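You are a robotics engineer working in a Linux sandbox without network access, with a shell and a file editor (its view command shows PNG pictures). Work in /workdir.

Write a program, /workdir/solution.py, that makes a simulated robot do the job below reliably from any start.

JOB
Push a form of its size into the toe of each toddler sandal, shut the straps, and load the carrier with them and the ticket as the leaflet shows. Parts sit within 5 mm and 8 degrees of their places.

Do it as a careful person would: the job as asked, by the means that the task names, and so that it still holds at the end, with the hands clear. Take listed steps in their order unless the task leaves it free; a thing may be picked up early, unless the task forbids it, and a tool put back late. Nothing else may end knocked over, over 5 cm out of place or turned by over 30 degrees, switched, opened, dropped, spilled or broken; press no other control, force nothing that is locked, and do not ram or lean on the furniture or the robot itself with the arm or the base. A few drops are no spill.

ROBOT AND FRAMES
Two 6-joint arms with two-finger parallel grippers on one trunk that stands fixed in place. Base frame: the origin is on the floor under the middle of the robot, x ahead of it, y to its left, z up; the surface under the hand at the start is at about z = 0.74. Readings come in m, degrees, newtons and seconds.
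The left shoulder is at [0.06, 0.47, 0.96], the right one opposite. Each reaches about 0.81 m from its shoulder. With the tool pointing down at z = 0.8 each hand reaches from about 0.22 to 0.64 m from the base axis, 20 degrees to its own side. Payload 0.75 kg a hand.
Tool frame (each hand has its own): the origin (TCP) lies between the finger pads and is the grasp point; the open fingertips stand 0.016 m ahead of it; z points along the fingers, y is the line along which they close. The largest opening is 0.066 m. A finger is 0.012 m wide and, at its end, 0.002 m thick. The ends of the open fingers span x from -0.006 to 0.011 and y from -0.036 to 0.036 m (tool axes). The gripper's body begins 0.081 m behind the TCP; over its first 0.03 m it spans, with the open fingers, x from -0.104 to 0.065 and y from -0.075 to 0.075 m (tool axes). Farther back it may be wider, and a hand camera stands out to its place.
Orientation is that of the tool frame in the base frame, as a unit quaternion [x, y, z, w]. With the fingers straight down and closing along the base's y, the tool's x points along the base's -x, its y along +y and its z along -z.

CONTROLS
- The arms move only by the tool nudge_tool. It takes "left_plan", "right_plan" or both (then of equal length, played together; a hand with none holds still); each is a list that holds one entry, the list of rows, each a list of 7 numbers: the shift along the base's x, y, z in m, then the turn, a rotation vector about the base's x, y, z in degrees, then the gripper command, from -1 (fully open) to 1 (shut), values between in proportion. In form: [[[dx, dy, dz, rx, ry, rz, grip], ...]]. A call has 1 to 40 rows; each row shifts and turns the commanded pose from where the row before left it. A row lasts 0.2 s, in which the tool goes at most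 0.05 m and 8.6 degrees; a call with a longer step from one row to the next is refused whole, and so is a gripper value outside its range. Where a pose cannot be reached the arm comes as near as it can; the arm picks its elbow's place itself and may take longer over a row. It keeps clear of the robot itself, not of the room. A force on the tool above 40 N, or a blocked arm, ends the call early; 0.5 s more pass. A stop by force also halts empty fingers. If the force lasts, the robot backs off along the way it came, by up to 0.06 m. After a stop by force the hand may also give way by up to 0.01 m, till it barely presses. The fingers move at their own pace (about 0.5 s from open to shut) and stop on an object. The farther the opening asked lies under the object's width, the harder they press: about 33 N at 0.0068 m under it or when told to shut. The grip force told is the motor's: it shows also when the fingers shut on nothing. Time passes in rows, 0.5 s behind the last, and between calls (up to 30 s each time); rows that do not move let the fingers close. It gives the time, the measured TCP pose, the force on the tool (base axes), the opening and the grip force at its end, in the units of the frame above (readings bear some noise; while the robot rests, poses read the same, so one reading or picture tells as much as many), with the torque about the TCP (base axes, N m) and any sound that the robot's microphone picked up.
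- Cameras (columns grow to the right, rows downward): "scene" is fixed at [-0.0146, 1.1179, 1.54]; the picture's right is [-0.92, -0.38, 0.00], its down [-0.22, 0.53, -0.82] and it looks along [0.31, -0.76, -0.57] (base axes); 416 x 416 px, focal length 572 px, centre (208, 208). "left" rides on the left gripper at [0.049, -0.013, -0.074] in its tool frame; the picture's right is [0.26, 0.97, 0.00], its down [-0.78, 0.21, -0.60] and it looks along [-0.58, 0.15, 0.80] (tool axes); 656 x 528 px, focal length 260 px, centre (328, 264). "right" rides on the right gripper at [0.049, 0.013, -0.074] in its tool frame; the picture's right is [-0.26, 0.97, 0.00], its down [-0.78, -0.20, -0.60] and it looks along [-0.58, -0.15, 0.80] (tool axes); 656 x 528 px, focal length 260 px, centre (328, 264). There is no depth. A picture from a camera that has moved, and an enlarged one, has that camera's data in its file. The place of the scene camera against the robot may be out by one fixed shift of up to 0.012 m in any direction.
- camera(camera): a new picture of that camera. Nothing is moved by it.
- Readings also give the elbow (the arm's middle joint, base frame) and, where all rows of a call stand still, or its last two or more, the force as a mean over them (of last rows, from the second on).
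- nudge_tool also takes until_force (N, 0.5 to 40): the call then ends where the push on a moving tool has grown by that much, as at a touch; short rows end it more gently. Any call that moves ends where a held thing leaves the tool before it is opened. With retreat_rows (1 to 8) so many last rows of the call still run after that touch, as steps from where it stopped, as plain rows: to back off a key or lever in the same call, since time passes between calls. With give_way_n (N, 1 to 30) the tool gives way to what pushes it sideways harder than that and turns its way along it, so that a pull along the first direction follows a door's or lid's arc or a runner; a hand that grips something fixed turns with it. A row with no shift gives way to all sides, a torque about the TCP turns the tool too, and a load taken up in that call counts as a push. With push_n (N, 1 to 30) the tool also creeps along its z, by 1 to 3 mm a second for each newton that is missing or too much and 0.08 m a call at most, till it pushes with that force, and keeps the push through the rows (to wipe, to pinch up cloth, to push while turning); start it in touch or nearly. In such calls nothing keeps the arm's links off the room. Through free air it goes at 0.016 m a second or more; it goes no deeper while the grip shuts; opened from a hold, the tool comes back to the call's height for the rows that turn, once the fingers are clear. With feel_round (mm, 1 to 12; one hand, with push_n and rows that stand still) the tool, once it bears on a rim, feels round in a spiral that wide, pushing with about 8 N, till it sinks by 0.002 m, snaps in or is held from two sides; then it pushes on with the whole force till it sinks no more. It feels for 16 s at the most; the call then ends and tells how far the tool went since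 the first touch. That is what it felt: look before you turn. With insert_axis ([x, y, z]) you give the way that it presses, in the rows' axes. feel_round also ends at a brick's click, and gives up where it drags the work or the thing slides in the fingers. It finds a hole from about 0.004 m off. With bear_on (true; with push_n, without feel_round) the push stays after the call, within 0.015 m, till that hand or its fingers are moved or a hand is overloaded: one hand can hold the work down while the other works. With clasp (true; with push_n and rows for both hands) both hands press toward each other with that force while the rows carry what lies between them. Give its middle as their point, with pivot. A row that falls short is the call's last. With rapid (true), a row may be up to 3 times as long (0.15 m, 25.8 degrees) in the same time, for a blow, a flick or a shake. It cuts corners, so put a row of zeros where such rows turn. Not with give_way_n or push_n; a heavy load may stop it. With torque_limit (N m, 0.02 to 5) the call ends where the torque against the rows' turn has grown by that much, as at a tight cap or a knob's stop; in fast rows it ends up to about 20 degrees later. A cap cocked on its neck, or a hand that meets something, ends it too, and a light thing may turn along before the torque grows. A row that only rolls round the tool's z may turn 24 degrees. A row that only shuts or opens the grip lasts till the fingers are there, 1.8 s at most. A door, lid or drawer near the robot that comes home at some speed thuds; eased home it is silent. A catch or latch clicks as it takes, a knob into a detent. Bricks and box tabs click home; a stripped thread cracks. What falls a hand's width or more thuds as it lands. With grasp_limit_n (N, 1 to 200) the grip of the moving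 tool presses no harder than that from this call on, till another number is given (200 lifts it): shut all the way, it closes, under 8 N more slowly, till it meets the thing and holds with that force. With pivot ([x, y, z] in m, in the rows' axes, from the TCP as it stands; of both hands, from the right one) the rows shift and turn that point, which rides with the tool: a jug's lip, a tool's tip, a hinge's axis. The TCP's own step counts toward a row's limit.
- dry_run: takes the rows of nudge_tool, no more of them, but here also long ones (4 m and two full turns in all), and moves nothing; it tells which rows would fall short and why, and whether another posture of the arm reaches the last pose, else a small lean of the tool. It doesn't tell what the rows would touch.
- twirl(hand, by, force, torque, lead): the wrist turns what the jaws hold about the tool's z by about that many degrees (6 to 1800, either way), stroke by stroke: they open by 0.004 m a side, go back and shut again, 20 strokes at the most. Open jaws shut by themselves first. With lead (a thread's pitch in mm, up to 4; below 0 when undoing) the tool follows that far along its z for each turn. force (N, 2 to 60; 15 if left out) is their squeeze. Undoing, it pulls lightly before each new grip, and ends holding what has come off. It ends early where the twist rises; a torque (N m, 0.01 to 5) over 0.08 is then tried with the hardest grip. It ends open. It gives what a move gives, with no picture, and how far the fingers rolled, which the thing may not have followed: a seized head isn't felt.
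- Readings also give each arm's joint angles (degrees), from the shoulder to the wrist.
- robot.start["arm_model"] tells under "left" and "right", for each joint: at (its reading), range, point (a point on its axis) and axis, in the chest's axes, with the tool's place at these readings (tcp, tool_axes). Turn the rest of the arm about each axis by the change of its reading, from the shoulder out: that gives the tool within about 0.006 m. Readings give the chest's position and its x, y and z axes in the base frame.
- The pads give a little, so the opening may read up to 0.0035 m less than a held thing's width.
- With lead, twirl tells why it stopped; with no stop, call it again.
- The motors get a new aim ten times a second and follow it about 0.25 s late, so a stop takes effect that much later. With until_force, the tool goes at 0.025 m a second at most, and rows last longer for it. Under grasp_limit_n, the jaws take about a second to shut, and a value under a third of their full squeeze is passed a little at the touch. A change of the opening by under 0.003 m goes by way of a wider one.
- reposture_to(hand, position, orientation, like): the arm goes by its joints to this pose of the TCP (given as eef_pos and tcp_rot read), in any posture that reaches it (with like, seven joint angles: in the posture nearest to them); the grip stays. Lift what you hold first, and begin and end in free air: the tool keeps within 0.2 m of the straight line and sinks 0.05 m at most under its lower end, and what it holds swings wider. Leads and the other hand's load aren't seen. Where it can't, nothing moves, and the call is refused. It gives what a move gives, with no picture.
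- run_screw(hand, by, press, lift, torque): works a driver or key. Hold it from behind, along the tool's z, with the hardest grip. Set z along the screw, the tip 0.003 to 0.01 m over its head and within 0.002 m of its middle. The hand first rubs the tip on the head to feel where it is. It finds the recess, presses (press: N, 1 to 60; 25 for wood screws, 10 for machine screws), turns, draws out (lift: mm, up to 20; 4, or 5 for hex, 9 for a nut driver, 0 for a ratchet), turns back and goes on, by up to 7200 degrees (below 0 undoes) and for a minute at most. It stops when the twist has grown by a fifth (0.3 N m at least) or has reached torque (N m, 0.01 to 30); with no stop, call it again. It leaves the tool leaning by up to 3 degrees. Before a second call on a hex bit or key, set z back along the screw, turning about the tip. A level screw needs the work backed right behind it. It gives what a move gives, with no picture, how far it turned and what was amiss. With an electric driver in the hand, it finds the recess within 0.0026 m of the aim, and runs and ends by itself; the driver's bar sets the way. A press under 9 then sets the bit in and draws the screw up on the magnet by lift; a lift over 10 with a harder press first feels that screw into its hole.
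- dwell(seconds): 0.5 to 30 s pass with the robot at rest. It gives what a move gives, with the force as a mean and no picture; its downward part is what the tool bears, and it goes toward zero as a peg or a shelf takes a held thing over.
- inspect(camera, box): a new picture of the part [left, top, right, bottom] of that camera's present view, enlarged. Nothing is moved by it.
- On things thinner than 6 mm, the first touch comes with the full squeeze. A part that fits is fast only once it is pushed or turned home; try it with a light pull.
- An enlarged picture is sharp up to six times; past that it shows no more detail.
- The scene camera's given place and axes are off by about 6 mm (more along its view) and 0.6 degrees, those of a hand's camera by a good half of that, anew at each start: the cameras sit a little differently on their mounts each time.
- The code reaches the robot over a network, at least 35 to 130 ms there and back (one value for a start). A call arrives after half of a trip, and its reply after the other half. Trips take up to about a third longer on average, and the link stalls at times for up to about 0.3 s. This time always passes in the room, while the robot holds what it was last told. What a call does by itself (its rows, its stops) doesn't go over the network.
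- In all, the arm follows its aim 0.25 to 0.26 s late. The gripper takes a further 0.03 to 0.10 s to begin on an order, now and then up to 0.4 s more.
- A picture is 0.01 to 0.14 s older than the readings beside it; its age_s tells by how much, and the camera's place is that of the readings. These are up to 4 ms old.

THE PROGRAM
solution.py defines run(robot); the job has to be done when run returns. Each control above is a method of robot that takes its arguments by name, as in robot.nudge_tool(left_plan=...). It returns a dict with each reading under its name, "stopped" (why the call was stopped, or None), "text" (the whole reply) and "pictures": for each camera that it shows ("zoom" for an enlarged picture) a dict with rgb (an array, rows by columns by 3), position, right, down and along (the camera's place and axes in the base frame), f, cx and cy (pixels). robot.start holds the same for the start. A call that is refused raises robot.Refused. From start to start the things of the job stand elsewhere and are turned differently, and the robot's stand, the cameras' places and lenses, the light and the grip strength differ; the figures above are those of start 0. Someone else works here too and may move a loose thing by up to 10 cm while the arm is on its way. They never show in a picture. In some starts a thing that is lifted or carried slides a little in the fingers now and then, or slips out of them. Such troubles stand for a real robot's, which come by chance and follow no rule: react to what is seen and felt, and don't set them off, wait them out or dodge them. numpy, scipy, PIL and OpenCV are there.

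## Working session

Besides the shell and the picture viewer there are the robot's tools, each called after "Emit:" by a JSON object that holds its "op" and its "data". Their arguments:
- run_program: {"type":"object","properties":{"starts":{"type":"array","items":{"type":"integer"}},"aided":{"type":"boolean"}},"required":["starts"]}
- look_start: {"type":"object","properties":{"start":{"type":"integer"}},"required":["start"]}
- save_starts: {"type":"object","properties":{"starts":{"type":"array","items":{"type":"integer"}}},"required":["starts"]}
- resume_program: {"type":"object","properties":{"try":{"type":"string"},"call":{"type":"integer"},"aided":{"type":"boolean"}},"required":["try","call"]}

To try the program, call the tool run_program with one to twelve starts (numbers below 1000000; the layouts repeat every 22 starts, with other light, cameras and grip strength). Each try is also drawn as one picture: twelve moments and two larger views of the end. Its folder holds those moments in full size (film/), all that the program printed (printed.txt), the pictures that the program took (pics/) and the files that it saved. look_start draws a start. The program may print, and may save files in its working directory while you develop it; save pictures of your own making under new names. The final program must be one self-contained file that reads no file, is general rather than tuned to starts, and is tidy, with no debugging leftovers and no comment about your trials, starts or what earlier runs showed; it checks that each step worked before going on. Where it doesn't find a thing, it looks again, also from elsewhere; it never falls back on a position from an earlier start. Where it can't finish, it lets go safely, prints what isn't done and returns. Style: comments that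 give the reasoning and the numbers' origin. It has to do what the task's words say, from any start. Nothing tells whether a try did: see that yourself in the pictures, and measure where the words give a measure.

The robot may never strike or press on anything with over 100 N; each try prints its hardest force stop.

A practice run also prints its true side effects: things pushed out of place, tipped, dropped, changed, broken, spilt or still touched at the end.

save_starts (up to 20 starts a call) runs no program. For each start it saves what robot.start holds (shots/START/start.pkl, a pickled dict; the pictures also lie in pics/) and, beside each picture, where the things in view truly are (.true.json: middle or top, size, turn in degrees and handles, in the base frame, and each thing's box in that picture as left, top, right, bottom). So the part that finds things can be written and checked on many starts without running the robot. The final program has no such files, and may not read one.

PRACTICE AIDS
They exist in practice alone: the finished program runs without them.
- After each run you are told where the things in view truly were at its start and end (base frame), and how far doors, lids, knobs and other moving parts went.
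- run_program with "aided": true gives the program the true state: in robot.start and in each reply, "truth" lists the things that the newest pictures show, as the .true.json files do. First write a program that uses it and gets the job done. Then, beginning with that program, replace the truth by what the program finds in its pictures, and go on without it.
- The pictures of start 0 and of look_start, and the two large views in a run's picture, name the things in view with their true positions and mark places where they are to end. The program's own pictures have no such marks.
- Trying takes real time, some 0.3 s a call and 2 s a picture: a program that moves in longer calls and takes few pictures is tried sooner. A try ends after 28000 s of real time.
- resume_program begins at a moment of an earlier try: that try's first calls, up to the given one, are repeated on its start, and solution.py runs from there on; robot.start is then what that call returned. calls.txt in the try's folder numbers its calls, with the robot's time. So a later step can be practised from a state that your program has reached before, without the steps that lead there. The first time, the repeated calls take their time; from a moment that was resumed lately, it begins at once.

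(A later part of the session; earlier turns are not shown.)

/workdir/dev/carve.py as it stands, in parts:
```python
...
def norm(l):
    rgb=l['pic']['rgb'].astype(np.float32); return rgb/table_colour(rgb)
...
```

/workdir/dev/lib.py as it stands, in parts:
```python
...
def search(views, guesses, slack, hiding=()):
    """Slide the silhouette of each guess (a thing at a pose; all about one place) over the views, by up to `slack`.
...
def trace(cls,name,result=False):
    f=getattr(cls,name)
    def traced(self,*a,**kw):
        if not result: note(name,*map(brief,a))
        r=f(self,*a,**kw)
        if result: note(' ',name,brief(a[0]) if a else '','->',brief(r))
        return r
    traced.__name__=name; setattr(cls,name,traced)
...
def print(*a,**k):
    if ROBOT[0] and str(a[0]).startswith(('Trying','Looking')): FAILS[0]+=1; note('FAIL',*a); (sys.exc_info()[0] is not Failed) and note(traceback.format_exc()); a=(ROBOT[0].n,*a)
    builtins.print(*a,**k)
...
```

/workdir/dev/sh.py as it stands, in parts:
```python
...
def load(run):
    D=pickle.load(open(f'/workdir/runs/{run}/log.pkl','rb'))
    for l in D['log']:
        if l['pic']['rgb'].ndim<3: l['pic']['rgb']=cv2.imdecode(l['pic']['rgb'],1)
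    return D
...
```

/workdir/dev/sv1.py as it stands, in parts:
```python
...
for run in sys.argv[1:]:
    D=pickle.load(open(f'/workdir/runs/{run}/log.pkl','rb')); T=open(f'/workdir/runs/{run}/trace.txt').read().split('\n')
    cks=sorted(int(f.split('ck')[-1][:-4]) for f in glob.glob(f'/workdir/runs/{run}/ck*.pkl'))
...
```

Emit:
{"op": "run_program", "data": {"starts": [12,4,3,19,20,0], "aided": true}}

```text
start 12: the program ran to its end; ended at 2333 s after 766 calls; force stops 0; side effects: none; picture: runs/057_start12/film.png
truly, at the start (base frame, m): sandal carrier middle [0.564, 0.116, 0.754], turned -83.0 degrees; pink left toddler sandal middle [0.461, -0.386, 0.77], turned -11.0 degrees; large toe form middle [0.361, 0.292, 0.757], turned -51.0 degrees; pink right toddler sandal middle [0.609, 0.451, 0.77], turned 150.0 degrees; large toe form middle [0.563, -0.168, 0.757], turned -103.0 degrees; yellow left toddler sandal middle [0.602, -0.329, 0.767], turned 5.0 degrees; small toe form middle [0.372, 0.031, 0.756], turned -164.0 degrees; yellow right toddler sandal middle [0.387, 0.469, 0.767], turned 2.0 degrees; small toe form middle [0.425, -0.183, 0.756], turned -6.0 degrees; lot ticket middle [0.727, -0.188, 0.785], turned -122.0 degrees; pink left toddler sandal strap middle [0.526, -0.383, 0.797], turned to 95.1 degrees (shut 0.0, open 125.0); yellow right toddler sandal strap middle [0.33, 0.481, 0.79], turned to 95.1 degrees (shut 0.0, open 125.0); yellow left toddler sandal strap middle [0.657, -0.31, 0.791], turned to 95.1 degrees (shut 0.0, open 125.0)
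truly, at the end (base frame, m): sandal carrier middle [0.547, 0.041, 0.754], turned -76.0 degrees; pink left toddler sandal middle [0.491, 0.189, 0.778], turned -76.0 degrees; large toe form middle [0.534, 0.198, 0.779], turned -75.0 degrees; pink right toddler sandal middle [0.518, 0.08, 0.778], turned -76.0 degrees; large toe form middle [0.561, 0.092, 0.779], turned -77.0 degrees; yellow left toddler sandal middle [0.536, -0.021, 0.775], turned -75.0 degrees; small toe form middle [0.578, -0.012, 0.775], turned -75.0 degrees; yellow right toddler sandal middle [0.56, -0.117, 0.775], turned -77.0 degrees; small toe form middle [0.601, -0.105, 0.775], turned -76.0 degrees; lot ticket middle [0.66, -0.043, 0.79], turned -76.0 degrees
truly, parts that move: pink left toddler sandal strap turns from 0 (shut) to 125 (open) degrees: 95.1 at the start, -0 to 96.9 on the way, -0 at the end; yellow right toddler sandal strap turns from 0 (shut) to 125 (open) degrees: 95.1 at the start, -0 to 96.3 on the way, -0 at the end; yellow left toddler sandal strap turns from 0 (shut) to 125 (open) degrees: 95.1 at the start, -0 to 96.9 on the way, -0 at the end; pink right toddler sandal strap turns from 0 (shut) to 125 (open) degrees: 95.1 at the start, -0 to 96.8 on the way, -0 at the end
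202 Trying to put a form into the sandal 24 R: the form 24 has been moved.
588 Trying to put the ticket into its holder: the sandal 24 R has left its pocket.
660 Trying to put the ticket into its holder: the sandal 24 L has left its pocket.
The carrier is loaded.
calls 766 pics 142 cpu 174

start 4: the program ran to its end; ended at 1934 s after 646 calls; force stops 0; side effects: none; picture: runs/057_start4/film.png
truly, at the start (base frame, m): sandal carrier middle [0.584, 0.013, 0.754], turned -98.0 degrees; pink left toddler sandal middle [0.424, -0.366, 0.77], turned -9.0 degrees; large toe form middle [0.389, 0.192, 0.757], turned 19.0 degrees; pink right toddler sandal middle [0.668, 0.358, 0.77], turned 152.0 degrees; large toe form middle [0.358, -0.082, 0.757], turned 40.0 degrees; yellow left toddler sandal middle [0.618, -0.413, 0.767], turned -164.0 degrees; small toe form middle [0.352, 0.091, 0.756], turned 176.0 degrees; yellow right toddler sandal middle [0.465, 0.413, 0.767], turned -15.0 degrees; small toe form middle [0.384, -0.194, 0.756], turned -100.0 degrees; lot ticket middle [0.782, -0.31, 0.785], turned -62.0 degrees; pink left toddler sandal strap middle [0.489, -0.36, 0.797], turned to 95.1 degrees (shut 0.0, open 125.0); yellow right toddler sandal strap middle [0.414, 0.441, 0.79], turned to 95.1 degrees (shut 0.0, open 125.0)
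truly, at the end (base frame, m): sandal carrier middle [0.569, 0.012, 0.754], turned -91.0 degrees; pink left toddler sandal middle [0.554, 0.17, 0.778], turned -91.0 degrees; large toe form middle [0.6, 0.169, 0.779], turned -94.0 degrees; pink right toddler sandal middle [0.553, 0.06, 0.778], turned -91.0 degrees; large toe form middle [0.6, 0.061, 0.779], turned -93.0 degrees; yellow left toddler sandal middle [0.542, -0.044, 0.775], turned -92.0 degrees; small toe form middle [0.584, -0.143, 0.775], turned -89.0 degrees; yellow right toddler sandal middle [0.541, -0.144, 0.775], turned -92.0 degrees; small toe form middle [0.583, -0.046, 0.775], turned -90.0 degrees; lot ticket middle [0.656, -0.098, 0.79], turned -91.0 degrees
truly, parts that move: pink left toddler sandal strap turns from 0 (shut) to 125 (open) degrees: 95.1 at the start, -0 to 98.3 on the way, -0 at the end; yellow right toddler sandal strap turns from 0 (shut) to 125 (open) degrees: 95.1 at the start, -0 to 96.1 on the way, -0 at the end; yellow left toddler sandal strap turns from 0 (shut) to 125 (open) degrees: 95.1 at the start, -0 to 112.2 on the way, -0 at the end; pink right toddler sandal strap turns from 0 (shut) to 125 (open) degrees: 95.1 at the start, -0 to 95.9 on the way, -0 at the end
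244 Trying to put a form into the sandal 24 R: the sandal 24 L has left its pocket.
The carrier is loaded.
calls 646 pics 115 cpu 209

start 3: the program ran to its end; ended at 2236 s after 711 calls; force stops 0; side effects: none; picture: runs/057_start3/film.png
truly, at the start (base frame, m): sandal carrier middle [0.525, 0.01, 0.754], turned 93.0 degrees; pink left toddler sandal middle [0.432, -0.472, 0.77], turned -176.0 degrees; large toe form middle [0.308, 0.138, 0.757], turned -2.0 degrees; pink right toddler sandal middle [0.573, 0.38, 0.77], turned 162.0 degrees; large toe form middle [0.338, -0.156, 0.757], turned 137.0 degrees; yellow left toddler sandal middle [0.579, -0.378, 0.767], turned 0.0 degrees; small toe form middle [0.346, 0.009, 0.756], turned -51.0 degrees; yellow right toddler sandal middle [0.352, 0.333, 0.767], turned -102.0 degrees; small toe form middle [0.42, -0.294, 0.756], turned 173.0 degrees; lot ticket middle [0.667, -0.333, 0.785], turned -85.0 degrees; yellow right toddler sandal strap middle [0.377, 0.385, 0.79], turned to 95.1 degrees (shut 0.0, open 125.0); pink left toddler sandal strap middle [0.37, -0.491, 0.797], turned to 95.1 degrees (shut 0.0, open 125.0); yellow left toddler sandal strap middle [0.636, -0.364, 0.791], turned to 95.0 degrees (shut 0.0, open 125.0); pink right toddler sandal strap middle [0.629, 0.345, 0.796], turned to 95.1 degrees (shut 0.0, open 125.0)
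truly, at the end (base frame, m): sandal carrier middle [0.533, 0.008, 0.754], turned 92.0 degrees; pink left toddler sandal middle [0.557, -0.151, 0.778], turned 92.0 degrees; large toe form middle [0.507, -0.042, 0.779], turned 95.0 degrees; pink right toddler sandal middle [0.553, -0.039, 0.778], turned 93.0 degrees; large toe form middle [0.512, -0.151, 0.779], turned 89.0 degrees; yellow left toddler sandal middle [0.556, 0.067, 0.775], turned 92.0 degrees; small toe form middle [0.521, 0.062, 0.775], turned 87.0 degrees; yellow right toddler sandal middle [0.551, 0.167, 0.775], turned 92.0 degrees; small toe form middle [0.509, 0.162, 0.775], turned 90.0 degrees; lot ticket middle [0.439, 0.113, 0.79], turned -88.0 degrees
truly, parts that move: yellow right toddler sandal strap turns from 0 (shut) to 125 (open) degrees: 95.1 at the start, -0 to 95.7 on the way, -0 at the end; pink left toddler sandal strap turns from 0 (shut) to 125 (open) degrees: 95.1 at the start, -0 to 96.3 on the way, -0 at the end; yellow left toddler sandal strap turns from 0 (shut) to 125 (open) degrees: 95 at the start, -0 to 123.7 on the way, -0 at the end; pink right toddler sandal strap turns from 0 (shut) to 125 (open) degrees: 95.1 at the start, -0 to 95.8 on the way, -0 at the end
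90 Trying to put a form into the sandal 24 L: the right arm was stopped: stopped in row 4 (right hand): the held thing left the tool; the commanded pose is now the measured one.
124 Trying to put a form into the sandal 24 L: the right arm was stopped: stopped in row 4 (right hand): the held thing left the tool; the commanded pose is now the measured one.
378 Trying to push the form home in the sandal 24 R: something is in the way of the left hand.
The carrier is loaded.
calls 711 pics 129 cpu 399

start 19: the program ran to its end; ended at 2069 s after 640 calls; force stops 0; side effects: none; picture: runs/057_start19/film.png
truly, at the start (base frame, m): sandal carrier middle [0.5, 0.031, 0.754], turned -90.0 degrees; pink left toddler sandal middle [0.356, -0.306, 0.77], turned -5.0 degrees; large toe form middle [0.279, 0.219, 0.757], turned -160.0 degrees; pink right toddler sandal middle [0.555, 0.353, 0.77], turned -117.0 degrees; large toe form middle [0.308, -0.065, 0.757], turned 73.0 degrees; yellow left toddler sandal middle [0.497, -0.379, 0.767], turned 15.0 degrees; small toe form middle [0.337, 0.029, 0.756], turned 154.0 degrees; yellow right toddler sandal middle [0.373, 0.396, 0.767], turned 159.0 degrees; small toe form middle [0.483, -0.236, 0.756], turned -81.0 degrees; lot ticket middle [0.738, -0.294, 0.785], turned -70.0 degrees; pink left toddler sandal strap middle [0.42, -0.296, 0.797], turned to 95.0 degrees (shut 0.0, open 125.0); yellow left toddler sandal strap middle [0.549, -0.351, 0.791], turned to 95.1 degrees (shut 0.0, open 125.0); yellow right toddler sandal strap middle [0.421, 0.363, 0.79], turned to 95.1 degrees (shut 0.0, open 125.0)
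truly, at the end (base frame, m): sandal carrier middle [0.507, 0.05, 0.754], turned -91.0 degrees; pink left toddler sandal middle [0.491, 0.208, 0.778], turned -91.0 degrees; large toe form middle [0.536, 0.099, 0.779], turned -93.0 degrees; pink right toddler sandal middle [0.49, 0.098, 0.778], turned -90.0 degrees; yellow left toddler sandal middle [0.481, -0.006, 0.775], turned -90.0 degrees; small toe form middle [0.523, -0.012, 0.775], turned -85.0 degrees; yellow right toddler sandal middle [0.48, -0.108, 0.775], turned -91.0 degrees; small toe form middle [0.522, -0.106, 0.775], turned -93.0 degrees; lot ticket middle [0.596, -0.059, 0.79], turned -91.0 degrees
truly, parts that move: pink left toddler sandal strap turns from 0 (shut) to 125 (open) degrees: 95 at the start, -0 to 96.5 on the way, -0 at the end; yellow left toddler sandal strap turns from 0 (shut) to 125 (open) degrees: 95.1 at the start, -0 to 107.2 on the way, -0 at the end; yellow right toddler sandal strap turns from 0 (shut) to 125 (open) degrees: 95.1 at the start, -0 to 97.5 on the way, -0 at the end; pink right toddler sandal strap turns from 0 (shut) to 125 (open) degrees: 95.1 at the start, -0 to 95.4 on the way, -0 at the end
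242 Trying to put a form into the sandal 24 R: something is in the way of the left hand.
363 Trying to put a form into the sandal 21 L: something is in the way of the left hand.
397 Trying to put a form into the sandal 21 L: something is in the way of the left hand.
The carrier is loaded.
calls 640 pics 110 cpu 282

start 20: the program ran to its end; ended at 2304 s after 703 calls; force stops 0; side effects: none; picture: runs/057_start20/film.png
truly, at the start (base frame, m): sandal carrier middle [0.462, 0.02, 0.754], turned 91.0 degrees; pink left toddler sandal middle [0.307, -0.331, 0.77], turned -13.0 degrees; large toe form middle [0.281, 0.313, 0.757], turned 17.0 degrees; pink right toddler sandal middle [0.445, 0.305, 0.77], turned -103.0 degrees; large toe form middle [0.283, 0.04, 0.757], turned 103.0 degrees; yellow left toddler sandal middle [0.571, -0.292, 0.767], turned -171.0 degrees; small toe form middle [0.286, 0.152, 0.756], turned 144.0 degrees; yellow right toddler sandal middle [0.364, 0.457, 0.767], turned 87.0 degrees; small toe form middle [0.274, -0.098, 0.756], turned 16.0 degrees; lot ticket middle [0.685, -0.209, 0.785], turned -102.0 degrees; yellow right toddler sandal strap middle [0.347, 0.401, 0.79], turned to 95.1 degrees (shut 0.0, open 125.0); pink right toddler sandal strap middle [0.474, 0.364, 0.796], turned to 95.1 degrees (shut 0.0, open 125.0); pink left toddler sandal strap middle [0.373, -0.331, 0.797], turned to 95.1 degrees (shut 0.0, open 125.0); yellow left toddler sandal strap middle [0.517, -0.314, 0.791], turned to 95.1 degrees (shut 0.0, open 125.0); ticket stand middle [0.685, -0.209, 0.752], turned -102.0 degrees
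truly, at the end (base frame, m): sandal carrier middle [0.464, 0.018, 0.754], turned 90.0 degrees; pink left toddler sandal middle [0.481, -0.14, 0.778], turned 90.0 degrees; large toe form middle [0.434, -0.028, 0.779], turned 92.0 degrees; pink right toddler sandal middle [0.481, -0.027, 0.778], turned 89.0 degrees; large toe form middle [0.435, -0.14, 0.779], turned 91.0 degrees; yellow left toddler sandal middle [0.488, 0.075, 0.775], turned 89.0 degrees; small toe form middle [0.447, 0.076, 0.775], turned 92.0 degrees; yellow right toddler sandal middle [0.488, 0.177, 0.775], turned 91.0 degrees; small toe form middle [0.445, 0.173, 0.775], turned 94.0 degrees; lot ticket middle [0.376, 0.127, 0.79], turned -90.0 degrees; yellow right toddler sandal strap middle [0.474, 0.178, 0.79], turned to -0.0 degrees (shut 0.0, open 125.0)
truly, parts that move: yellow right toddler sandal strap turns from 0 (shut) to 125 (open) degrees: 95.1 at the start, -0 to 95.5 on the way, -0 at the end; pink right toddler sandal strap turns from 0 (shut) to 125 (open) degrees: 95.1 at the start, -0 to 97 on the way, -0 at the end; pink left toddler sandal strap turns from 0 (shut) to 125 (open) degrees: 95.1 at the start, -0 to 100.5 on the way, -0 at the end; yellow left toddler sandal strap turns from 0 (shut) to 125 (open) degrees: 95.1 at the start, -0 to 95.6 on the way, -0 at the end
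529 Trying to put the ticket into its holder: something is in the way of the right hand.
596 Trying to check the load: not all of the load is in its place.
625 Trying to check the load: not all of the load is in its place.
654 Trying to check the load: not all of the load is in its place.
683 Trying to check the load: not all of the load is in its place.
Not done: put the ticket into its holder; check the load.
calls 703 pics 149 cpu 264

start 0: the program ran to its end; ended at 1999 s after 637 calls; force stops 0; side effects: none; picture: runs/057_start0/film.png
truly, at the start (base frame, m): sandal carrier middle [0.554, 0.085, 0.754], turned -90.0 degrees; pink left toddler sandal middle [0.39, -0.281, 0.77], turned -10.0 degrees; large toe form middle [0.307, 0.271, 0.757], turned 121.0 degrees; pink right toddler sandal middle [0.514, 0.456, 0.77], turned -176.0 degrees; large toe form middle [0.349, -0.017, 0.757], turned 155.0 degrees; yellow left toddler sandal middle [0.562, -0.236, 0.767], turned 8.0 degrees; small toe form middle [0.358, 0.087, 0.756], turned 38.0 degrees; yellow right toddler sandal middle [0.353, 0.456, 0.767], turned 149.0 degrees; small toe form middle [0.346, -0.131, 0.756], turned 69.0 degrees; lot ticket middle [0.741, -0.185, 0.785], turned -58.0 degrees; pink left toddler sandal strap middle [0.455, -0.278, 0.797], turned to 95.1 degrees (shut 0.0, open 125.0); yellow right toddler sandal strap middle [0.394, 0.415, 0.79], turned to 95.1 degrees (shut 0.0, open 125.0); yellow left toddler sandal strap middle [0.616, -0.214, 0.791], turned to 95.0 degrees (shut 0.0, open 125.0); pink right toddler sandal strap middle [0.578, 0.446, 0.796], turned to 95.1 degrees (shut 0.0, open 125.0)
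truly, at the end (base frame, m): sandal carrier middle [0.561, 0.082, 0.754], turned -91.0 degrees; pink left toddler sandal middle [0.546, 0.241, 0.778], turned -90.0 degrees; large toe form middle [0.591, 0.129, 0.779], turned -90.0 degrees; pink right toddler sandal middle [0.545, 0.128, 0.778], turned -90.0 degrees; large toe form middle [0.593, 0.238, 0.779], turned -86.0 degrees; yellow left toddler sandal middle [0.534, 0.025, 0.775], turned -90.0 degrees; small toe form middle [0.575, -0.073, 0.775], turned -94.0 degrees; yellow right toddler sandal middle [0.534, -0.076, 0.775], turned -91.0 degrees; small toe form middle [0.576, 0.023, 0.775], turned -87.0 degrees; lot ticket middle [0.65, -0.026, 0.79], turned -91.0 degrees
truly, parts that move: pink left toddler sandal strap turns from 0 (shut) to 125 (open) degrees: 95.1 at the start, -0 to 97.3 on the way, -0 at the end; yellow right toddler sandal strap turns from 0 (shut) to 125 (open) degrees: 95.1 at the start, -0 to 97.1 on the way, -0 at the end; yellow left toddler sandal strap turns from 0 (shut) to 125 (open) degrees: 95 at the start, -0 to 99.7 on the way, -0 at the end; pink right toddler sandal strap turns from 0 (shut) to 125 (open) degrees: 95.1 at the start, -0 to 95.4 on the way, -0 at the end
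312 Trying to put a form into the sandal 21 L: the right arm was stopped: stopped in row 4 (right hand): the held thing left the tool; the commanded pose is now the measured one.
478 Trying to put a form into the sandal 21 R: the right arm was stopped: stopped in row 13 (right hand): the held thing left the tool; the commanded pose is now the measured one.
The carrier is loaded.
calls 637 pics 108 cpu 273
```

```bash
cd /workdir; cat fm.sh; cat tr.sh; ./fm.sh 057_start3 057_start19 057_start20 057_start0 057_start4 057_start12
```

```text
#!/bin/bash
for r in "$@"; do echo "== $r"; grep -E "   form \(|[0-9] (shove|straighten|shut_strap|insert_form) " runs/$r/trace.txt | python3 -c "
import sys,re
out=''
for l in sys.stdin:
    if 'insert_form' in l: out+=('\n' if out else '')+l.split('sandal')[1].strip()+': '
    elif '   form (' in l:
        m=re.search(r'true \((\S+) (\S+) (\S+)\) y(\S+)',l); e=re.search(r'form \((\S+) (\S+) \S+ \| y(\S+)',l)
        out+='(%.0f %.0f %s)'%(float(m[1]),float(m[2]),m[4]) if m else '~(%.0f %.0f %.0f)'%tuple(map(float,e.groups()))
    elif 'shove' in l: out+=' > '
    elif 'straighten' in l: out+=' S '
print(out)
"; done
#!/bin/bash
# tr.sh RUN [from-call] [to-call]
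awk -v n=${2:-0} -v m=${3:-99999} -F/ '$1+0>=n && $1+0<=m' /workdir/runs/$1/trace.txt | sed -n '/^ *[0-9]*\/ *-\?[0-9]* /p' | grep -vE "grip 0.00|push_carrier None|survey$|recover$|lag (open_up|park|survey|sight_form|examine|pick<fetch|let_go|move<pick|calibrate|first)|track_carrier<(examine|survey) carrier d .-?0\.. -?0|is_seated.*True" | cut -c1-150 | sed -e 's/ | / /g; s/-0\.0\b/0/g; s/\b0\.0\b/0/g; s/ p0 r0//; s/ p-\?0\.0 r-\?0\.0//; s/  */ /g; s/CHECKPOINT [0-9]*/##/' | uniq
== 057_start3
24 L: 
24 L: 
24 L: (-12 -5 -2) > (41 -6 -6) S (40 -7 0) S (39 -7 3) S (39 -1 -4)
24 R: (-10 3 1) > (41 6 0) S (40 8 -3) S (40 6 -4) S (39 1 2)
21 L: (-7 3 -4) > (37 1 -4)
21 R: (-11 2 2) > (36 2 -1)
== 057_start19
24 L: (-10 1 3) > (41 -2 1)
24 R: 
24 R: (-6 4 1) > (39 0 -3)
21 L: 
21 L: 
21 L: (-7 -4 0) > (36 -2 3)
21 R: (-7 2 -2) > (36 2 -1)
== 057_start20
24 L: (-4 -3 0) > (40 0 1)
24 R: (-10 7 2) > (40 5 -1) S (40 1 4)
21 L: (-8 -1 7) > (36 -0 3)
21 R: (-7 3 1) > (36 5 1) S (36 6 -3) S (36 -1 7) S (36 2 4)
== 057_start0
24 L: (-9 -4 3) > (40 -3 4)
24 R: (-7 0 1) > (40 -1 1)
21 L: 
21 L: (-4 -2 2) > (37 -1 2)
21 R: 
21 R: (-3 3 -4) > (36 2 -3)
== 057_start4
24 L: (-8 -3 -1) > (40 -2 1) S (40 -0 -2)
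24 R: 
24 R: (-10 5 -1) > (41 5 -5) S (41 1 -1)
21 L: (-8 -1 1) > (36 1 0)
21 R: (-9 5 1) > (37 4 -1) S (37 0 4)
== 057_start12
24 L: (-10 -3 4) > (40 -3 2)
24 R: 
24 R: (-6 -0 1) > (39 -2 1)
21 L: (-9 -5 1) > (37 -3 0)
21 R: (-9 4 -1) > (37 6 -1) S (36 1 1)
```

```bash
cd /workdir; cat > dev/ft.py <<'E'
# ft.py RUN... : true form pose in each loaded sandal over time; prints changes after the strap step began
import sys,pickle,numpy as np,re
for run in sys.argv[1:]:
    L=pickle.load(open(f'/workdir/runs/{run}/log.pkl','rb'))['log']
    steps=[(int(m[1]),m[2]) for l in open(f'/workdir/runs/{run}/trace.txt') if (m:=re.search(r'CHECKPOINT (\d+) (.*)',l))]
    last={}; print('==',run)
    for i,l in enumerate(L):
        tr=l['truth'] or []
        for S in [t for t in tr if t['name'].endswith('toddler sandal')]:
            sc=1 if 'pink' in S['name'] else .895
            for F in [t for t in tr if 'toe form' in t['name'] and np.linalg.norm(np.subtract(t['centre'],S['centre']))<.06]:
                a=np.radians(S['yaw']+90); d=np.subtract(F['centre'],S['centre'])*1e3
                p=np.array([d[0]*np.cos(a)+d[1]*np.sin(a)-7*sc-40*sc,-d[0]*np.sin(a)+d[1]*np.cos(a),(F['yaw']-S['yaw']+180)%360-180])
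                key=('24' if sc==1 else '21')+(' L' if 'left' in S['name'] else ' R')
                step=[s for n,s in steps if n<l['n']][-1]
                if key in last and 'push the form home in the sandal '+key not in step and abs(last[key][0][0])<5 and np.any(np.abs(p-last[key][0])>(2,2,2.5)):
                    print(key,last[key][0].round(),'->',p.round(),'calls',last[key][1],l['n'],'|',step)
                last[key]=p,l['n']
    print('end',{k:tuple(int(x) for x in v[0].round()) for k,v in last.items()})
E
python3 dev/ft.py 057_start{3,19,20,0,4,12} 056_start{1,10,9,11,13,14,16,21}
```

```text
== 057_start3
21 L [ 1.  1. -4.] -> [-8.  2. -6.] calls 522 531 | shut the strap of the sandal 21 L
end {'24 L': (-2, -2, -3), '24 R': (-1, 1, 2), '21 L': (-7, 4, -5), '21 R': (0, 4, -2)}
== 057_start19
21 L [-0. -2.  3.] -> [-0. -6.  5.] calls 464 477 | shut the strap of the sandal 21 L
end {'24 L': (0, -2, 2), '24 R': (-1, 1, -3), '21 L': (0, -6, 5), '21 R': (0, 3, -2)}
== 057_start20
end {'24 L': (-1, 0, 1), '24 R': (0, 2, 3), '21 L': (-1, 0, 3), '21 R': (1, 3, 3)}
== 057_start0
21 L [ 1. -1.  2.] -> [-0. -4.  3.] calls 391 404 | shut the strap of the sandal 21 L
end {'24 L': (0, -3, 4), '24 R': (-1, 1, 0), '21 L': (0, -2, 3), '21 R': (-1, 4, -3)}
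== 057_start4
21 L [-0.  1.  0.] -> [-0. -1.  1.] calls 449 458 | shut the strap of the sandal 21 L
end {'24 L': (-1, 0, -3), '24 R': (0, 2, -2), '21 L': (-1, -1, 2), '21 R': (1, 3, 3)}
== 057_start12
24 R [-1. -1.  1.] -> [-1.  1.  0.] calls 298 309 | shut the strap of the sandal 24 R
24 L [ 0. -2.  3.] -> [-2. -3.  0.] calls 643 654 | put the ticket into its holder
end {'24 L': (-3, -2, 1), '24 R': (-2, 1, -1), '21 L': (1, -2, 0), '21 R': (1, 2, 1)}
== 056_start1
24 R [-1. -2.  0.] -> [-1.  1. -1.] calls 238 248 | shut the strap of the sandal 24 R
end {'24 L': (0, -3, 3), '24 R': (-2, 1, -1), '21 L': (0, -4, 2), '21 R': (0, 2, -2)}
== 056_start10
end {'24 L': (-2, -1, 4), '24 R': (-1, 1, -1), '21 L': (0, -4, 1), '21 R': (1, 2, -2)}
== 056_start9
21 L [-1.  1. -2.] -> [-3. -4.  0.] calls 406 415 | shut the strap of the sandal 21 L
end {'24 L': (0, -3, 3), '24 R': (0, 4, 6), '21 L': (-3, -4, 0), '21 R': (0, 4, -4)}
== 056_start11
21 L [ 1. -0.  0.] -> [-3. -1.  4.] calls 407 419 | shut the strap of the sandal 21 L
end {'24 L': (-1, 0, 1), '24 R': (-1, 0, 0), '21 L': (-2, -1, 4), '21 R': (0, 3, 1)}
== 056_start13
end {'24 L': (-2, 1, 2), '24 R': (0, 1, 0), '21 L': (0, -3, 0), '21 R': (0, 1, 2)}
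== 056_start14
24 R [ 0. -0.  3.] -> [0. 3. 1.] calls 314 327 | shut the strap of the sandal 24 R
21 L [-1.  2. -1.] -> [-3. -1.  0.] calls 403 412 | shut the strap of the sandal 21 L
end {'24 L': (0, -2, 1), '24 R': (-1, 3, 2), '21 L': (-2, 0, -1), '21 R': (0, 2, -3)}
== 056_start16
21 L [-0.  0.  0.] -> [-1. -6.  0.] calls 442 451 | shut the strap of the sandal 21 L
end {'24 L': (-2, -3, 1), '24 R': (0, 2, -2), '21 L': (0, -5, 0), '21 R': (-1, 0, 0)}
== 056_start21
24 R [ 0. -1.  0.] -> [-0.  4.  0.] calls 248 257 | shut the strap of the sandal 24 R
21 R [-0.  1.  1.] -> [-1.  0.  5.] calls 502 509 | seat the sandal 21 R
end {'24 L': (0, -4, 4), '24 R': (0, 4, 0), '21 L': (0, -6, 5), '21 R': (-1, 0, 4)}
```

```bash
cd /workdir; cat src/p4_shapes.py; cat src/p2_arm.py
```

```text
# ---------------------------------------------------------------- shapes

# Things are modelled as unions of convex parts. The numbers (mm) were fitted to outlines in
# calibrated close-ups of size 24; size 21 is the same shape, scaled by the ratio of the lengths.
SCALE = {24: 1.0, 21: 0.895}
FOOTBED = 12.5
BALL = unit(np.array([p for p in itertools.product((-1.0, 0.0, 1.0), repeat=3) if any(p)]))


def rounded(first, last, count, *fullness):
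    """An arc of the unit circle, squared off the more the farther `fullness` is above 2."""
    angles = np.linspace(first, last, count) * DEG
    arc = np.c_[np.cos(angles), np.sin(angles)]
    return np.sign(arc) * np.abs(arc) ** (2 / np.array(fullness))


def mirrored(points):
    return np.vstack([points, points[::-1] * (1, -1, 1)])


def dome(rim, heights, arch, base):
    """Copies of an arch, stood on the points (x, half width) of a rim."""
    return np.array([(x, width * y, base + height * z) for (x, width), height in zip(rim, heights) for y, z in arch])


# The padded edge of the heel wall, from its front end to the middle of the back.
COLLAR = CubicSpline(range(-3, 4), [(-35.5, 33.4, 46.2), (-58.3, 27.2, 45.3), (-70.5, 17.8, 48.1), (-75.7, 0, 54.6),
                                    (-70.5, -17.8, 48.1), (-58.3, -27.2, 45.3), (-35.5, -33.4, 46.2)])
VAMP_EDGE = 23.6


def sandal_parts(size, foot):
    """Sole, toe cap and three pieces of the heel wall. x points to the toe; foot is 1 for left and -1 for right."""
    rim = np.r_[rounded(0, 90, 15, 3.2, 2.7) * (61.5, 36.2), rounded(95, 180, 15, 2.7, 2.85) * (101.3, 36.2)] + (19.9, 0)
    sole = mirrored(np.vstack([at_height(rim, 0.6), at_height(rim, 13.6)]))
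    cap = rounded(0, 90, 12, 3.2, 2.7)
    heights = (36.8 - 11.2 * cap[:, 0]) * cap[:, 1] ** 0.7
    toe = dome(cap * (57.2, 35.5) + (VAMP_EDGE, 0), heights, rounded(0, 180, 13, 3.65, 2.2), 13.6)
    top = COLLAR(np.linspace(-3, 3, 13))
    bottom = at_height(top * (1.113, 0.98, 1) + (4.1, 0, 0), 16.6)
    heel = [(np.r_[top[k:k + 5], bottom[k:k + 5]][:, None] + 3 * BALL).reshape(-1, 3) for k in (0, 4, 8)]
    for part in sole, toe:      # the toe is drawn toward the inner side
        part[:, 1] -= foot * 4.8 * np.clip((part[:, 0] - 19) / 62.4, 0, 1) ** 2.35
    return [part * SCALE[size] * MM for part in (sole, toe, *heel)]


# The strap is a stiff band on a hinge at the sandal's inner side; its line is given across the sandal, as it stands open.
HINGE, STRAP_OPEN, STRAP_EDGES = np.array([36.0, 21.0]), 95 * DEG, (-2.0, 19.5)
STRAP_LINE = np.array([(36, 21), (52, 21), (68, 27), (79, 42), (82, 58), (77, 75), (62, 88), (45, 89)])
STRAP_TAB = (42, 97)


def strap_points(size, foot, angle, line=STRAP_LINE):
    """Points of the strap's middle line, with the strap open by this angle."""
    across = (line - HINGE) @ rot(2, STRAP_OPEN - angle)[:2, :2].T + HINGE
    return np.c_[np.full(len(line), np.mean(STRAP_EDGES)), across * (-foot, 1)] * SCALE[size] * MM


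def strap_parts(size, foot, angle):
    line = strap_points(size, foot, angle)
    edges = box(np.subtract(STRAP_EDGES, np.mean(STRAP_EDGES)) * SCALE[size], (-1, 1), (-1, 1)) * MM
    return [(line[k:k + 2, None] + edges).reshape(-1, 3) for k in range(len(line) - 1)]


FORM_HALF_LENGTH, FORM_HEIGHT, FORM_FOOT = 37.5, 34.5, 20.4     # its rim ends FORM_FOOT behind its middle
FORM_HOME = 40      # where its middle is in the sandal once its nose has met the end of the toe
FORM_PLAY = 7.5     # to each side, in the mouth of the toe


def strips(shell, width):
    """A shell, given as arches one behind the other, cut lengthwise into convex parts."""
    return [shell[:, k:k + width + 1].reshape(-1, 3) for k in range(0, shell.shape[1] - 1, width)]


def form_shell(size):
    """x points to the form's nose; its open rear, 2.4 mm thick, leans back to the lip."""
    nose = rounded(0, 90, 12, 2.2)
    arch = np.array([(1, 0), (0.61, 0.65), (0.48, 0.85), (0.31, 0.96), (0, 1)])
    arch = np.r_[arch, arch[-2::-1] * (-1, 1)]
    front = dome(nose * (43.5, 25.6) - (6, 0), (29.4 - 6.6 * nose[:, 0]) * nose[:, 1] ** 0.62, arch, 0)
    rear = np.c_[-FORM_FOOT - (FORM_HALF_LENGTH - FORM_FOOT) * arch[:, 1], arch * (25.6, FORM_HEIGHT)]
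    return np.vstack([front, rear * (1, 0.91, 0.93), rear]).reshape(-1, len(arch), 3) * SCALE[size] * MM


FORM_LABEL = np.array([(x, y, z - 0.022 * y * y) for x, z in [(-36.3, 34.5), (-26.6, 33)] for y in (-8, -4, 0, 4, 8)])


# A finger's cross-section (mm, tool axes) by the height above the TCP, measured in side views:
# height, least x, greatest x, inner face and outer face from half the opening.
FINGER = np.array([(-16, -4, 8, 0, 2), (0, -10, 11, 1.4, 8.5), (20, -19, 16, 3, 19.5), (30, -23, 19, 4, 25),
                   (45, -30, 27, 5, 27), (70, -30, 27, 5, 27)], float)


def finger_parts(opening):
    points = np.vstack([box((x0, x1), (inner, outer), [-h]) for h, x0, x1, inner, outer in FINGER]) * MM
    return [(points + (0, opening / 2, 0)) * (1, side, 1) for side in (1, -1)]


# ---------------------------------------------------------------- the arms

# Link sizes, worked out from robot.start["arm_model"]; the upper arm is cranked.
UPPER_ARM, CRANK, FOREARM, HAND = 0.30585, 11.23 * DEG, 0.3, 0.1997
JOINTS = [0, 1, 3, 4, 5, 6]         # the third of the seven readings is a dummy
# Working range of the joints: some degrees inside their stops, and away from the straight
# elbow and the straight wrist, where small steps of the tool need large ones of the joints.
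JOINT_LOW = np.array([-120, -60, 22, -150, 10, -168]) * DEG
JOINT_HIGH = np.array([120, 68, 145, 150, 120, 168]) * DEG
# Expected size of the errors that calibration solves for, in the order of Arm.errors:
# joint zeros, camera shift and turn on its mount, shift and tilt of the arm's foot.
ERROR_SIZES = np.r_[np.array([1.5, 1.5, 1.5, 4, 2, 2]) * DEG, [4 * MM] * 3, [0.4 * DEG] * 3,
                    [5 * MM] * 3, [0.4 * DEG] * 2]
# The joints are soft: they sag under the arm's weight (per N m) and stick inside a band
# (at no load, and per N m). Measured by stepping each joint to and fro in free air.
SAG = np.array([0, 0.17, 0.095, 0.65, 0.35, 0]) * DEG
STICK = np.array([0.2, 0.6, 0.57, 0.1, 0.22, 0.28]) * DEG
STICK_PER_LOAD = np.array([0, 0.085, 0, 0, 0, 0]) * DEG
SCATTER = np.repeat([0.8 * MM, 0.2 * DEG], 3)       # of the tool's pose, when all that is made up for
ROW_SHIFT, ROW_TURN = 0.049, 8.4 * DEG      # just inside what one row may do
FULL_OPENING = 0.066
# The hand behind the fingers (mm, tool axes), measured in pictures of one hand taken by the other:
# rail, camera, camera bracket, motor, wrist. Each is grown by 4 mm, since it swings more than the tips do.
HAND_BODY = [box((x0 - 4, x1 + 4), (-y - 4, y + 4), (4 - near, -4 - far)) * MM for x0, x1, y, near, far in [
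    (-30, 22, 75, 68, 90), (22, 66, 25, 62, 100), (-120, -42, 25, 92, 145), (-42, 28, 32, 90, 200), (-45, 45, 45, 160, 245)]]
# The robot keeps its hands off its own platform; dry runs put that limit at x = 0.172 and z = 0.84.
PLATFORM_FRONT, PLATFORM_TOP = 0.178, 0.848
HAND_PROBES = np.unique(np.vstack([(part[:, None] + part).reshape(-1, 3) / 2 for part in HAND_BODY[:3]]), axis=0)


class Arm:
    """One arm: calibrated kinematics, and moves that make up for sag and friction.

    Poses are true tool poses in the table's frame; joint angles are as the motors read them.
    """

    def __init__(self, robot, name):
        self.robot, self.name, self.reply = robot, name, robot.start
        self.side = 1 if name == "left" else -1
        model = robot.start["arm_model"][name]
        self.shoulder = np.add(robot.start["chest position"], model["point"][1])
        self.errors = np.zeros(len(ERROR_SIZES))
        self.joints = np.array(model["at"])[JOINTS] * DEG
        self.mount = inv(self.ideal_pose(self.joints)) @ stated_camera_pose(robot.start["pictures"][name])
        self.wanted = self.joints.copy()
        self.command = self.ideal_pose(self.joints - SAG * self.weight_torques(self.joints))
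        self.slack = np.zeros(6)            # the side of its friction band that each joint is on, -1 to 1
        self.stick = STICK.copy()
        # Covariance of the errors of the two things that are learnt on the way: command and stick.
        self.doubt = np.diag(np.r_[5 * SCATTER, [0.1 * DEG] * 6] ** 2)
        self.grip = -1.0
        self.clicks = 0                     # heard during this arm's moves
        self.whites = []                    # the table's colour in this hand's pictures

    # -- kinematics

    def links(self, q):
        """Elbow, wrist and the orientations of shoulder, forearm, wrist and tool."""
        s = -self.side
        turret = rot(2, s * q[0])
        elbow = self.shoulder + UPPER_ARM * turret @ rot(1, q[1] + CRANK)[:, 2]
        forearm = turret @ rot(1, q[1] + q[2]) @ rot(2, s * q[3])
        tool = forearm @ rot(1, q[4]) @ rot(2, s * q[5])
        return elbow, elbow + FOREARM * forearm[:, 2], turret, forearm, tool

    def ideal_pose(self, q):
        _, wrist, _, _, tool = self.links(q)
        return frame(wrist + HAND * tool[:, 2], tool)

    def ideal_joints(self, T):
        """Inverse of ideal_pose with the elbow up, for a pose or an array of them; NaN when out of reach."""
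        s = -self.side
        x, y, z = np.moveaxis(T[..., :3, 3] - HAND * T[..., :3, 2] - self.shoulder, -1, 0)
        cosine = (x * x + y * y + z * z - UPPER_ARM ** 2 - FOREARM ** 2) / (2 * UPPER_ARM * FOREARM)
        bend, azimuth = np.arccos(np.where(np.abs(cosine) <= 1, cosine, np.nan)), np.arctan2(y, x)
        upper = np.arctan2(np.hypot(x, y), z) - np.arctan2(FOREARM * np.sin(bend), UPPER_ARM + FOREARM * cosine)
        ca, sa, cp, sp = np.cos(azimuth), np.sin(azimuth), np.cos(upper + bend), np.sin(upper + bend)
        forearm = np.array([[ca * cp, sa * cp, -sp], [-sa, ca, 0 * ca], [ca * sp, sa * sp, cp]])
        M = np.einsum("ij...,...jk->ik...", forearm, T[..., :3, :3])
        return np.stack([s * azimuth, upper - CRANK, bend + CRANK, s * np.arctan2(M[1, 2], M[0, 2]),
                         np.arccos(np.clip(M[2, 2], -1, 1)), s * np.arctan2(M[2, 1], -M[2, 0])], axis=-1)

    def foot(self, errors):
        tilt = exp_rot([errors[15], errors[16], 0])
        return frame(self.shoulder + errors[12:15] - tilt @ self.shoulder, tilt)

    def tool_pose(self, q, errors=None):
        errors = self.errors if errors is None else errors
        return self.foot(errors) @ self.ideal_pose(q + errors[:6])

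    def camera_mount(self, errors=None):
        errors = self.errors if errors is None else errors
        return frame(self.mount[:3, 3] + errors[6:9], exp_rot(errors[9:12]) @ self.mount[:3, :3])

    def camera_pose(self, q, errors=None):
        return self.tool_pose(q, errors) @ self.camera_mount(errors)

    def solve(self, poses):
        """Joint readings that put the tool at the poses."""
        return self.ideal_joints(inv(self.foot(self.errors)) @ poses) - self.errors[:6]

    def margin(self, poses):
        """How far the joints are inside their working range at the poses; negative outside it.

        Near the platform, 2 mm of room count as a degree.
        """
        poses = np.asarray(poses)
        q = self.solve(poses)
        margin = np.array(np.nan_to_num(np.minimum(q - JOINT_LOW, JOINT_HIGH - q).min(axis=-1), nan=-1.0))
        near = (margin > -5 * DEG) & (poses[..., 0, 3] < PLATFORM_FRONT + 0.2)
        x, z = (poses[near][:, k, :3] @ HAND_PROBES.T + poses[near][:, k, 3:] for k in (0, 2))
        margin[near] = np.minimum(margin[near], np.maximum(x - PLATFORM_FRONT, z - PLATFORM_TOP).min(axis=1) / (2 * MM) * DEG)
        return margin

    def weight_torques(self, q):
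        """Gravity's torque on each joint, from rough link masses (the scale is absorbed in SAG)."""
        elbow, wrist, turret, forearm, tool = self.links(q)
        hand = (0.9, wrist + tool @ (-0.01, 0, 0.09))
        lower = (0.75, elbow + 0.6 * (wrist - elbow))
        upper = (0.8, self.shoulder + 0.7 * (elbow - self.shoulder))

        def about(axis, point, *loads):
            lever = sum(mass * (centre - point) for mass, centre in loads)
            return 9.81 * (axis[1] * lever[0] - axis[0] * lever[1])

        return np.array([0, about(turret[:, 1], self.shoulder, upper, lower, hand),
                         about(turret[:, 1], elbow, lower, hand), about(-self.side * forearm[:, 2], wrist, hand),
                         about(forearm[:, 1], wrist, hand), 0])

    # -- readings

    @property
    def pose(self):
        return self.tool_pose(self.joints)

    @property
    def goal(self):
        """Where the last move was meant to end."""
        return self.tool_pose(self.wanted)

    @property
    def opening(self):
        return self.reply[self.name + "_opening"]

    def take_reading(self, reply):
        self.reply = reply
        self.clicks += any("heard" in line and "click" in line for line in reply["text"].splitlines())
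        coarse = np.array(reply[self.name + "_joint angles"])[JOINTS] * DEG
        # The position is told more finely than the joint angles, so the angles are worked back from it.
        q = self.ideal_joints(frame(reply[self.name + "_eef_pos"], self.ideal_pose(coarse)[:3, :3]))
        self.joints = q if np.abs(q - coarse).max() < 1 * DEG else coarse

    # -- moves

    def send(self, commands, **options):
        """Play commanded poses, one a row, split where a row would be too long."""
        rows, last = [], self.command
        for T in commands:
            shift, turn = T[:3, 3] - last[:3, 3], log_rot(T[:3, :3] @ last[:3, :3].T)
            parts = int(max(np.linalg.norm(shift) / ROW_SHIFT, np.linalg.norm(turn) / ROW_TURN)) + 1
            rows += [[*(shift / parts).tolist(), *(turn / parts / DEG).tolist(), self.grip]] * parts
            last = T
        self.command = last
        for first in range(0, len(rows), 40):
            try:
                reply = self.robot.nudge_tool(**{self.name + "_plan": [rows[first:first + 40]]}, **options)
            except self.robot.Refused as refusal:
                reply = dict(self.reply, stopped=str(refusal), text="")
            self.take_reading(reply)
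            if reply["stopped"] or "out of reach" in reply["text"]:
                self.rebase()
                raise Failed(f"the {self.name} arm was stopped: {reply['stopped'] or 'out of reach'}")

    def rebase(self):
        """After a stop the robot holds about the pose that it reads; the next free move tells how nearly."""
        self.command = self.ideal_pose(self.joints)
        self.wanted, self.slack = self.joints.copy(), np.zeros(6)
        self.doubt[:6, :6] += np.diag((15 * SCATTER) ** 2)

    def lead(self, q):
        """The joint command that brings the joints to q: ahead by the sag and by the friction band."""
        load = self.weight_torques(q)
        return q - SAG * load + self.slack * (self.stick + STICK_PER_LOAD * np.abs(load))

    def follow(self, path, free=True, band=1.0):
        """Run through joint angles, one set a row. In free air the lag that is left over is learnt."""
        commands, last = [], self.joints
        for q in path:
            self.slack = np.clip(self.slack + (q - last) / (0.04 * DEG), -band, band)
            commands.append(self.ideal_pose(self.lead(q)))
            last = q
        self.wanted = last
        self.send(commands + commands[-1:])
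        if free:
            self.learn()

    def learn(self):
        """One step of a Kalman filter on the tool's miss, which errors of command and stick add up to."""
        wanted = self.ideal_pose(self.wanted)
        per_joint = [difference(self.ideal_pose(self.wanted + 1e-4 * step), wanted) / 1e-4 for step in np.eye(6)]
        slopes = np.c_[np.eye(6), -np.transpose(per_joint) * self.slack]
        self.doubt[:6, :6] += np.diag((0.5 * SCATTER) ** 2)
        spread = slopes @ self.doubt @ slopes.T + np.diag(SCATTER ** 2)
        miss = difference(self.ideal_pose(self.joints), wanted)
        # A miss of over three standard deviations is likelier a touch, so it counts the less the larger it is.
        spread *= max(miss @ np.linalg.solve(spread, miss) / 9, 1)
        gain = self.doubt @ slopes.T @ np.linalg.inv(spread)
        x = gain @ miss
        self.command = frame(self.command[:3, 3] + x[:3], exp_rot(x[3:6]) @ self.command[:3, :3])
        self.stick += x[6:]
        self.doubt -= gain @ slopes @ self.doubt

    def settle(self, tolerance):
        """Close in on the goal until the tool is within the tolerance; its height counts half."""
        misses = []
        for _ in range(7):
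            miss = difference(self.pose, self.goal)
            if np.linalg.norm(miss * (1, 1, 0.5, 0.05, 0.05, 0.1)) < tolerance:
                break
            # In free air a miss stays under 8 mm and does not last. Any other is a touch: pushing on would lean on something.
            misses.append(miss[:3])
            if np.linalg.norm(miss[:3]) > 0.012 or len(misses) > 2 and min(misses[-3:] @ unit(miss[:3])) > 0.0045:
                raise Failed(f"something is in the way of the {self.name} hand")
            self.follow([self.wanted], band=0.75)       # a joint that is led across its whole band overshoots

    def straight_path(self, last, poses, step):
        rows = []
        for T in poses:
            distance, angle = gap(last, T)
            count = int(max(distance / step, angle / min(8 * step, 7 * DEG))) + 1
            rows += [between(last, T, (k + 1) / count) for k in range(count)]
            last = T
        if self.margin(rows).min() < -2 * DEG:
            raise Failed(f"the {self.name} arm cannot reach along its way")
        return list(self.solve(rows))

    def move(self, *poses, step=0.02, tolerance=None, free=True):
        """Straight lines through the poses, `step` metres a row."""
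        self.follow(self.straight_path(self.goal, poses, step), free)
        if tolerance:
            self.settle(tolerance)

    def joint_path(self, start, end, step=0.035):
        """Joint angles blended from start to end, easing in and out."""
        swing = np.abs(end - start)
        count = int(max(swing @ (0.6, 0.6, 0.4, 0.15, 0.2, 0) / step, np.linalg.norm(swing[2:]) / (6.5 * DEG))) + 3
        speeds = np.minimum(np.minimum(np.arange(count), np.arange(count)[::-1]) + 1, 3)
        return [start + share * (end - start) for share in np.cumsum(speeds) / speeds.sum()]

    def swing(self, T):
        """By the joints to T; only for poses high above the table."""
        if self.margin(T) < 0:
            raise Failed(f"the {self.name} arm cannot reach its lookout")
        self.follow(self.joint_path(self.wanted, self.solve(T)))

    def set_opening(self, opening, **options):
        self.grip = float(np.clip(1 - 2 * opening / FULL_OPENING, -1, 1))
        self.send([self.command] * 3, **options)
```

```bash
cd /workdir; ./tr.sh 057_start3 521 533; echo; ./tr.sh 057_start19 463 479; echo; ./tr.sh 056_start16 441 453; echo; ./tr.sh 056_start21 247 259; echo; grep -h -A12 "shut_strap sandal 24 L" runs/057_start19/trace.txt | cut -c1-150; sed -n '460,480p' runs/057_start19/calls.txt | cut -c1-220
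```

```text
 522/ 95 sight sight_form sandal 21 L d (1.1 -0.7 0 y0.6.0) score 1.13 1.13
 522/ 95 form (36.8 -0.4 11.2 y-4.2) score 0.22 0.23 1.16 true (36.8 0.7 0) y-4 tilt 0
 522/ 95 ## shut the strap of the sandal 21 L
 522/ 95 shut_strap sandal 21 L
 526/ 95 SOUND heard: click
 526/ 95 lag shut_strap<attempt [-0.8 -0.8 -1.3] [-0.1 -0.1 -0.1] op 0.0001
 533/ 97 fit track_carrier<examine carrier d (-1.2 8.9 0 y-0.3.0) share 0.78 len 1.66
 533/ 97 sight examine sandal 21 L d (-2.3 3.5 4.6 y1.9 p-1.0 r4.6) score 1.03 1.03
 533/ 97 strap 2 [0]
 533/ 97 off (-1.1 5.3 4.6 y2.4 p-1.0 r4.6)
 533/ 97 fit is_seated<is_seated carrier d (-0.4 -0.2 -0.3 y0.0 p-0.5 r0.0) share 0.81 len 1.57
 533/ 97 is_seated sandal 21 L -> False
 533/ 97 ## seat the sandal 21 L
 533/ 97 seat sandal 21 L

 464/ 82 sight sight_form sandal 21 L d (2.0 0.2 0 y-0.3) score 1.14 1.14
 464/ 82 form (36.3 -1.6 11.2 y4.6.0) score 0.20 0.20 0.57 true (35.8 -2.3 0) y3 tilt 0
 464/ 82 ## shut the strap of the sandal 21 L
 464/ 82 shut_strap sandal 21 L
 471/ 82 lag shut_strap<attempt [-0.9 1. 0.6] [ 0.1 -0.1 0.3] op 0
 472/ 82 SOUND heard: click
 472/ 82 lag shut_strap<attempt [-1.1 0.6 -0.6] [-0.1 0.4 0.1] op 0
 479/ 84 sight examine sandal 21 L d (-0.5 -0.4 1.8 y1.1 p-0.2 r0.2) score 1.13 1.13
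 479/ 84 strap 0 [0]
 479/ 84 off (0.8 1.0 1.8 y0.8 p-0.2 r0.2)
 479/ 84 fit is_seated<is_seated carrier d (-0.1 0.1 0.1 y0) share 0.86 len 1.50
 479/ 84 ## seat the sandal 21 R
 479/ 84 seat sandal 21 R
 479/ 84 pick left sandal 21 R (-40.3 -27.8 40.3 y165.0 p10.0 r180.0)

 442/ 77 sight sight_form sandal 21 L d (1.5 0.2 0 y0.1) score 1.19 1.19
 442/ 77 form (36.2 -0.2 11.2 y0.1 p0.0 r0) score 0.18 0.18 0.83 true (35.8 0.2 0) y0 tilt 0
 442/ 77 ## shut the strap of the sandal 21 L
 442/ 77 shut_strap sandal 21 L
 446/ 77 SOUND heard: click
 446/ 77 lag shut_strap<attempt [2.3 1.1 5.9] [-0.3 -0.9 0.1] op 0

 248/ 45 sight sight_form sandal 24 R d (2.9 -0.5 0 y0.3.0) score 1.46 1.46
 248/ 45 form (40.2 -0.4 12.5 y0.4) score 0.22 0.23 0.88 true (40.0 -1.2 1.0) y0 tilt 0
 248/ 45 ## shut the strap of the sandal 24 R
 248/ 45 shut_strap sandal 24 R
 252/ 45 SOUND heard: click
 252/ 45 lag shut_strap<attempt [-0.3 0.4 -1.3] [ 0.3 0. -0.1] op 0.0001

 165/ 31 shut_strap sandal 24 L
 170/ 31    SOUND heard: click
 170/ 31    lag shut_strap<attempt [ 0.8  1.5 -1.6] [0.1 0.  0.1] op 0.0
 178/ 33    fit track_carrier<examine carrier d (2.2 -0.1 -0.0 | y-0.5 p0.0 r0.0) share 0.80 len 1.03
 178/ 33    fit track_carrier<examine carrier d (0.0 -0.0 -0.0 | y-0.0 p0.0 r0.0) share 0.79 len 1.09
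 178/ 33    sight examine sandal 24 L d (-4.0 0.6 1.9 | y0.7 p0.4 r0.5) score 1.40 1.40
 178/ 33    strap 0 [-0.0]
 178/ 33    off (0.9 -0.1 1.9 | y0.2 p0.4 r0.5)
 178/ 33    fit is_seated<is_seated carrier d (0.5 -0.2 -0.5 | y0.2 p0.1 r0.3) share 0.78 len 1.08
 178/ 33   is_seated sandal 24 L -> True
 178/ 33 CHECKPOINT 178 seat the sandal 24 R
 178/ 33 seat sandal 24 R
 178/ 33 pick left sandal 24 R (-46.3 30.7 45.1 | y-165.0 p20.0 r-180.0)
460 1515.8 s nudge_tool
461 1522.7 s nudge_tool
462 1522.8 s inspect
463 1529.9 s nudge_tool
464 1530.0 s inspect
465 1532.2 s nudge_tool
466 1540.9 s nudge_tool
467 1545.5 s nudge_tool
468 1554.2 s nudge_tool
469 1557.0 s nudge_tool
470 1558.9 s nudge_tool
471 1563.9 s nudge_tool
472 1565.1 s nudge_tool
473 1567.0 s nudge_tool
474 1568.4 s nudge_tool
475 1570.1 s nudge_tool
476 1576.8 s nudge_tool
477 1576.9 s camera
478 1584.0 s nudge_tool
479 1584.1 s camera
480 1594.3 s nudge_tool
```

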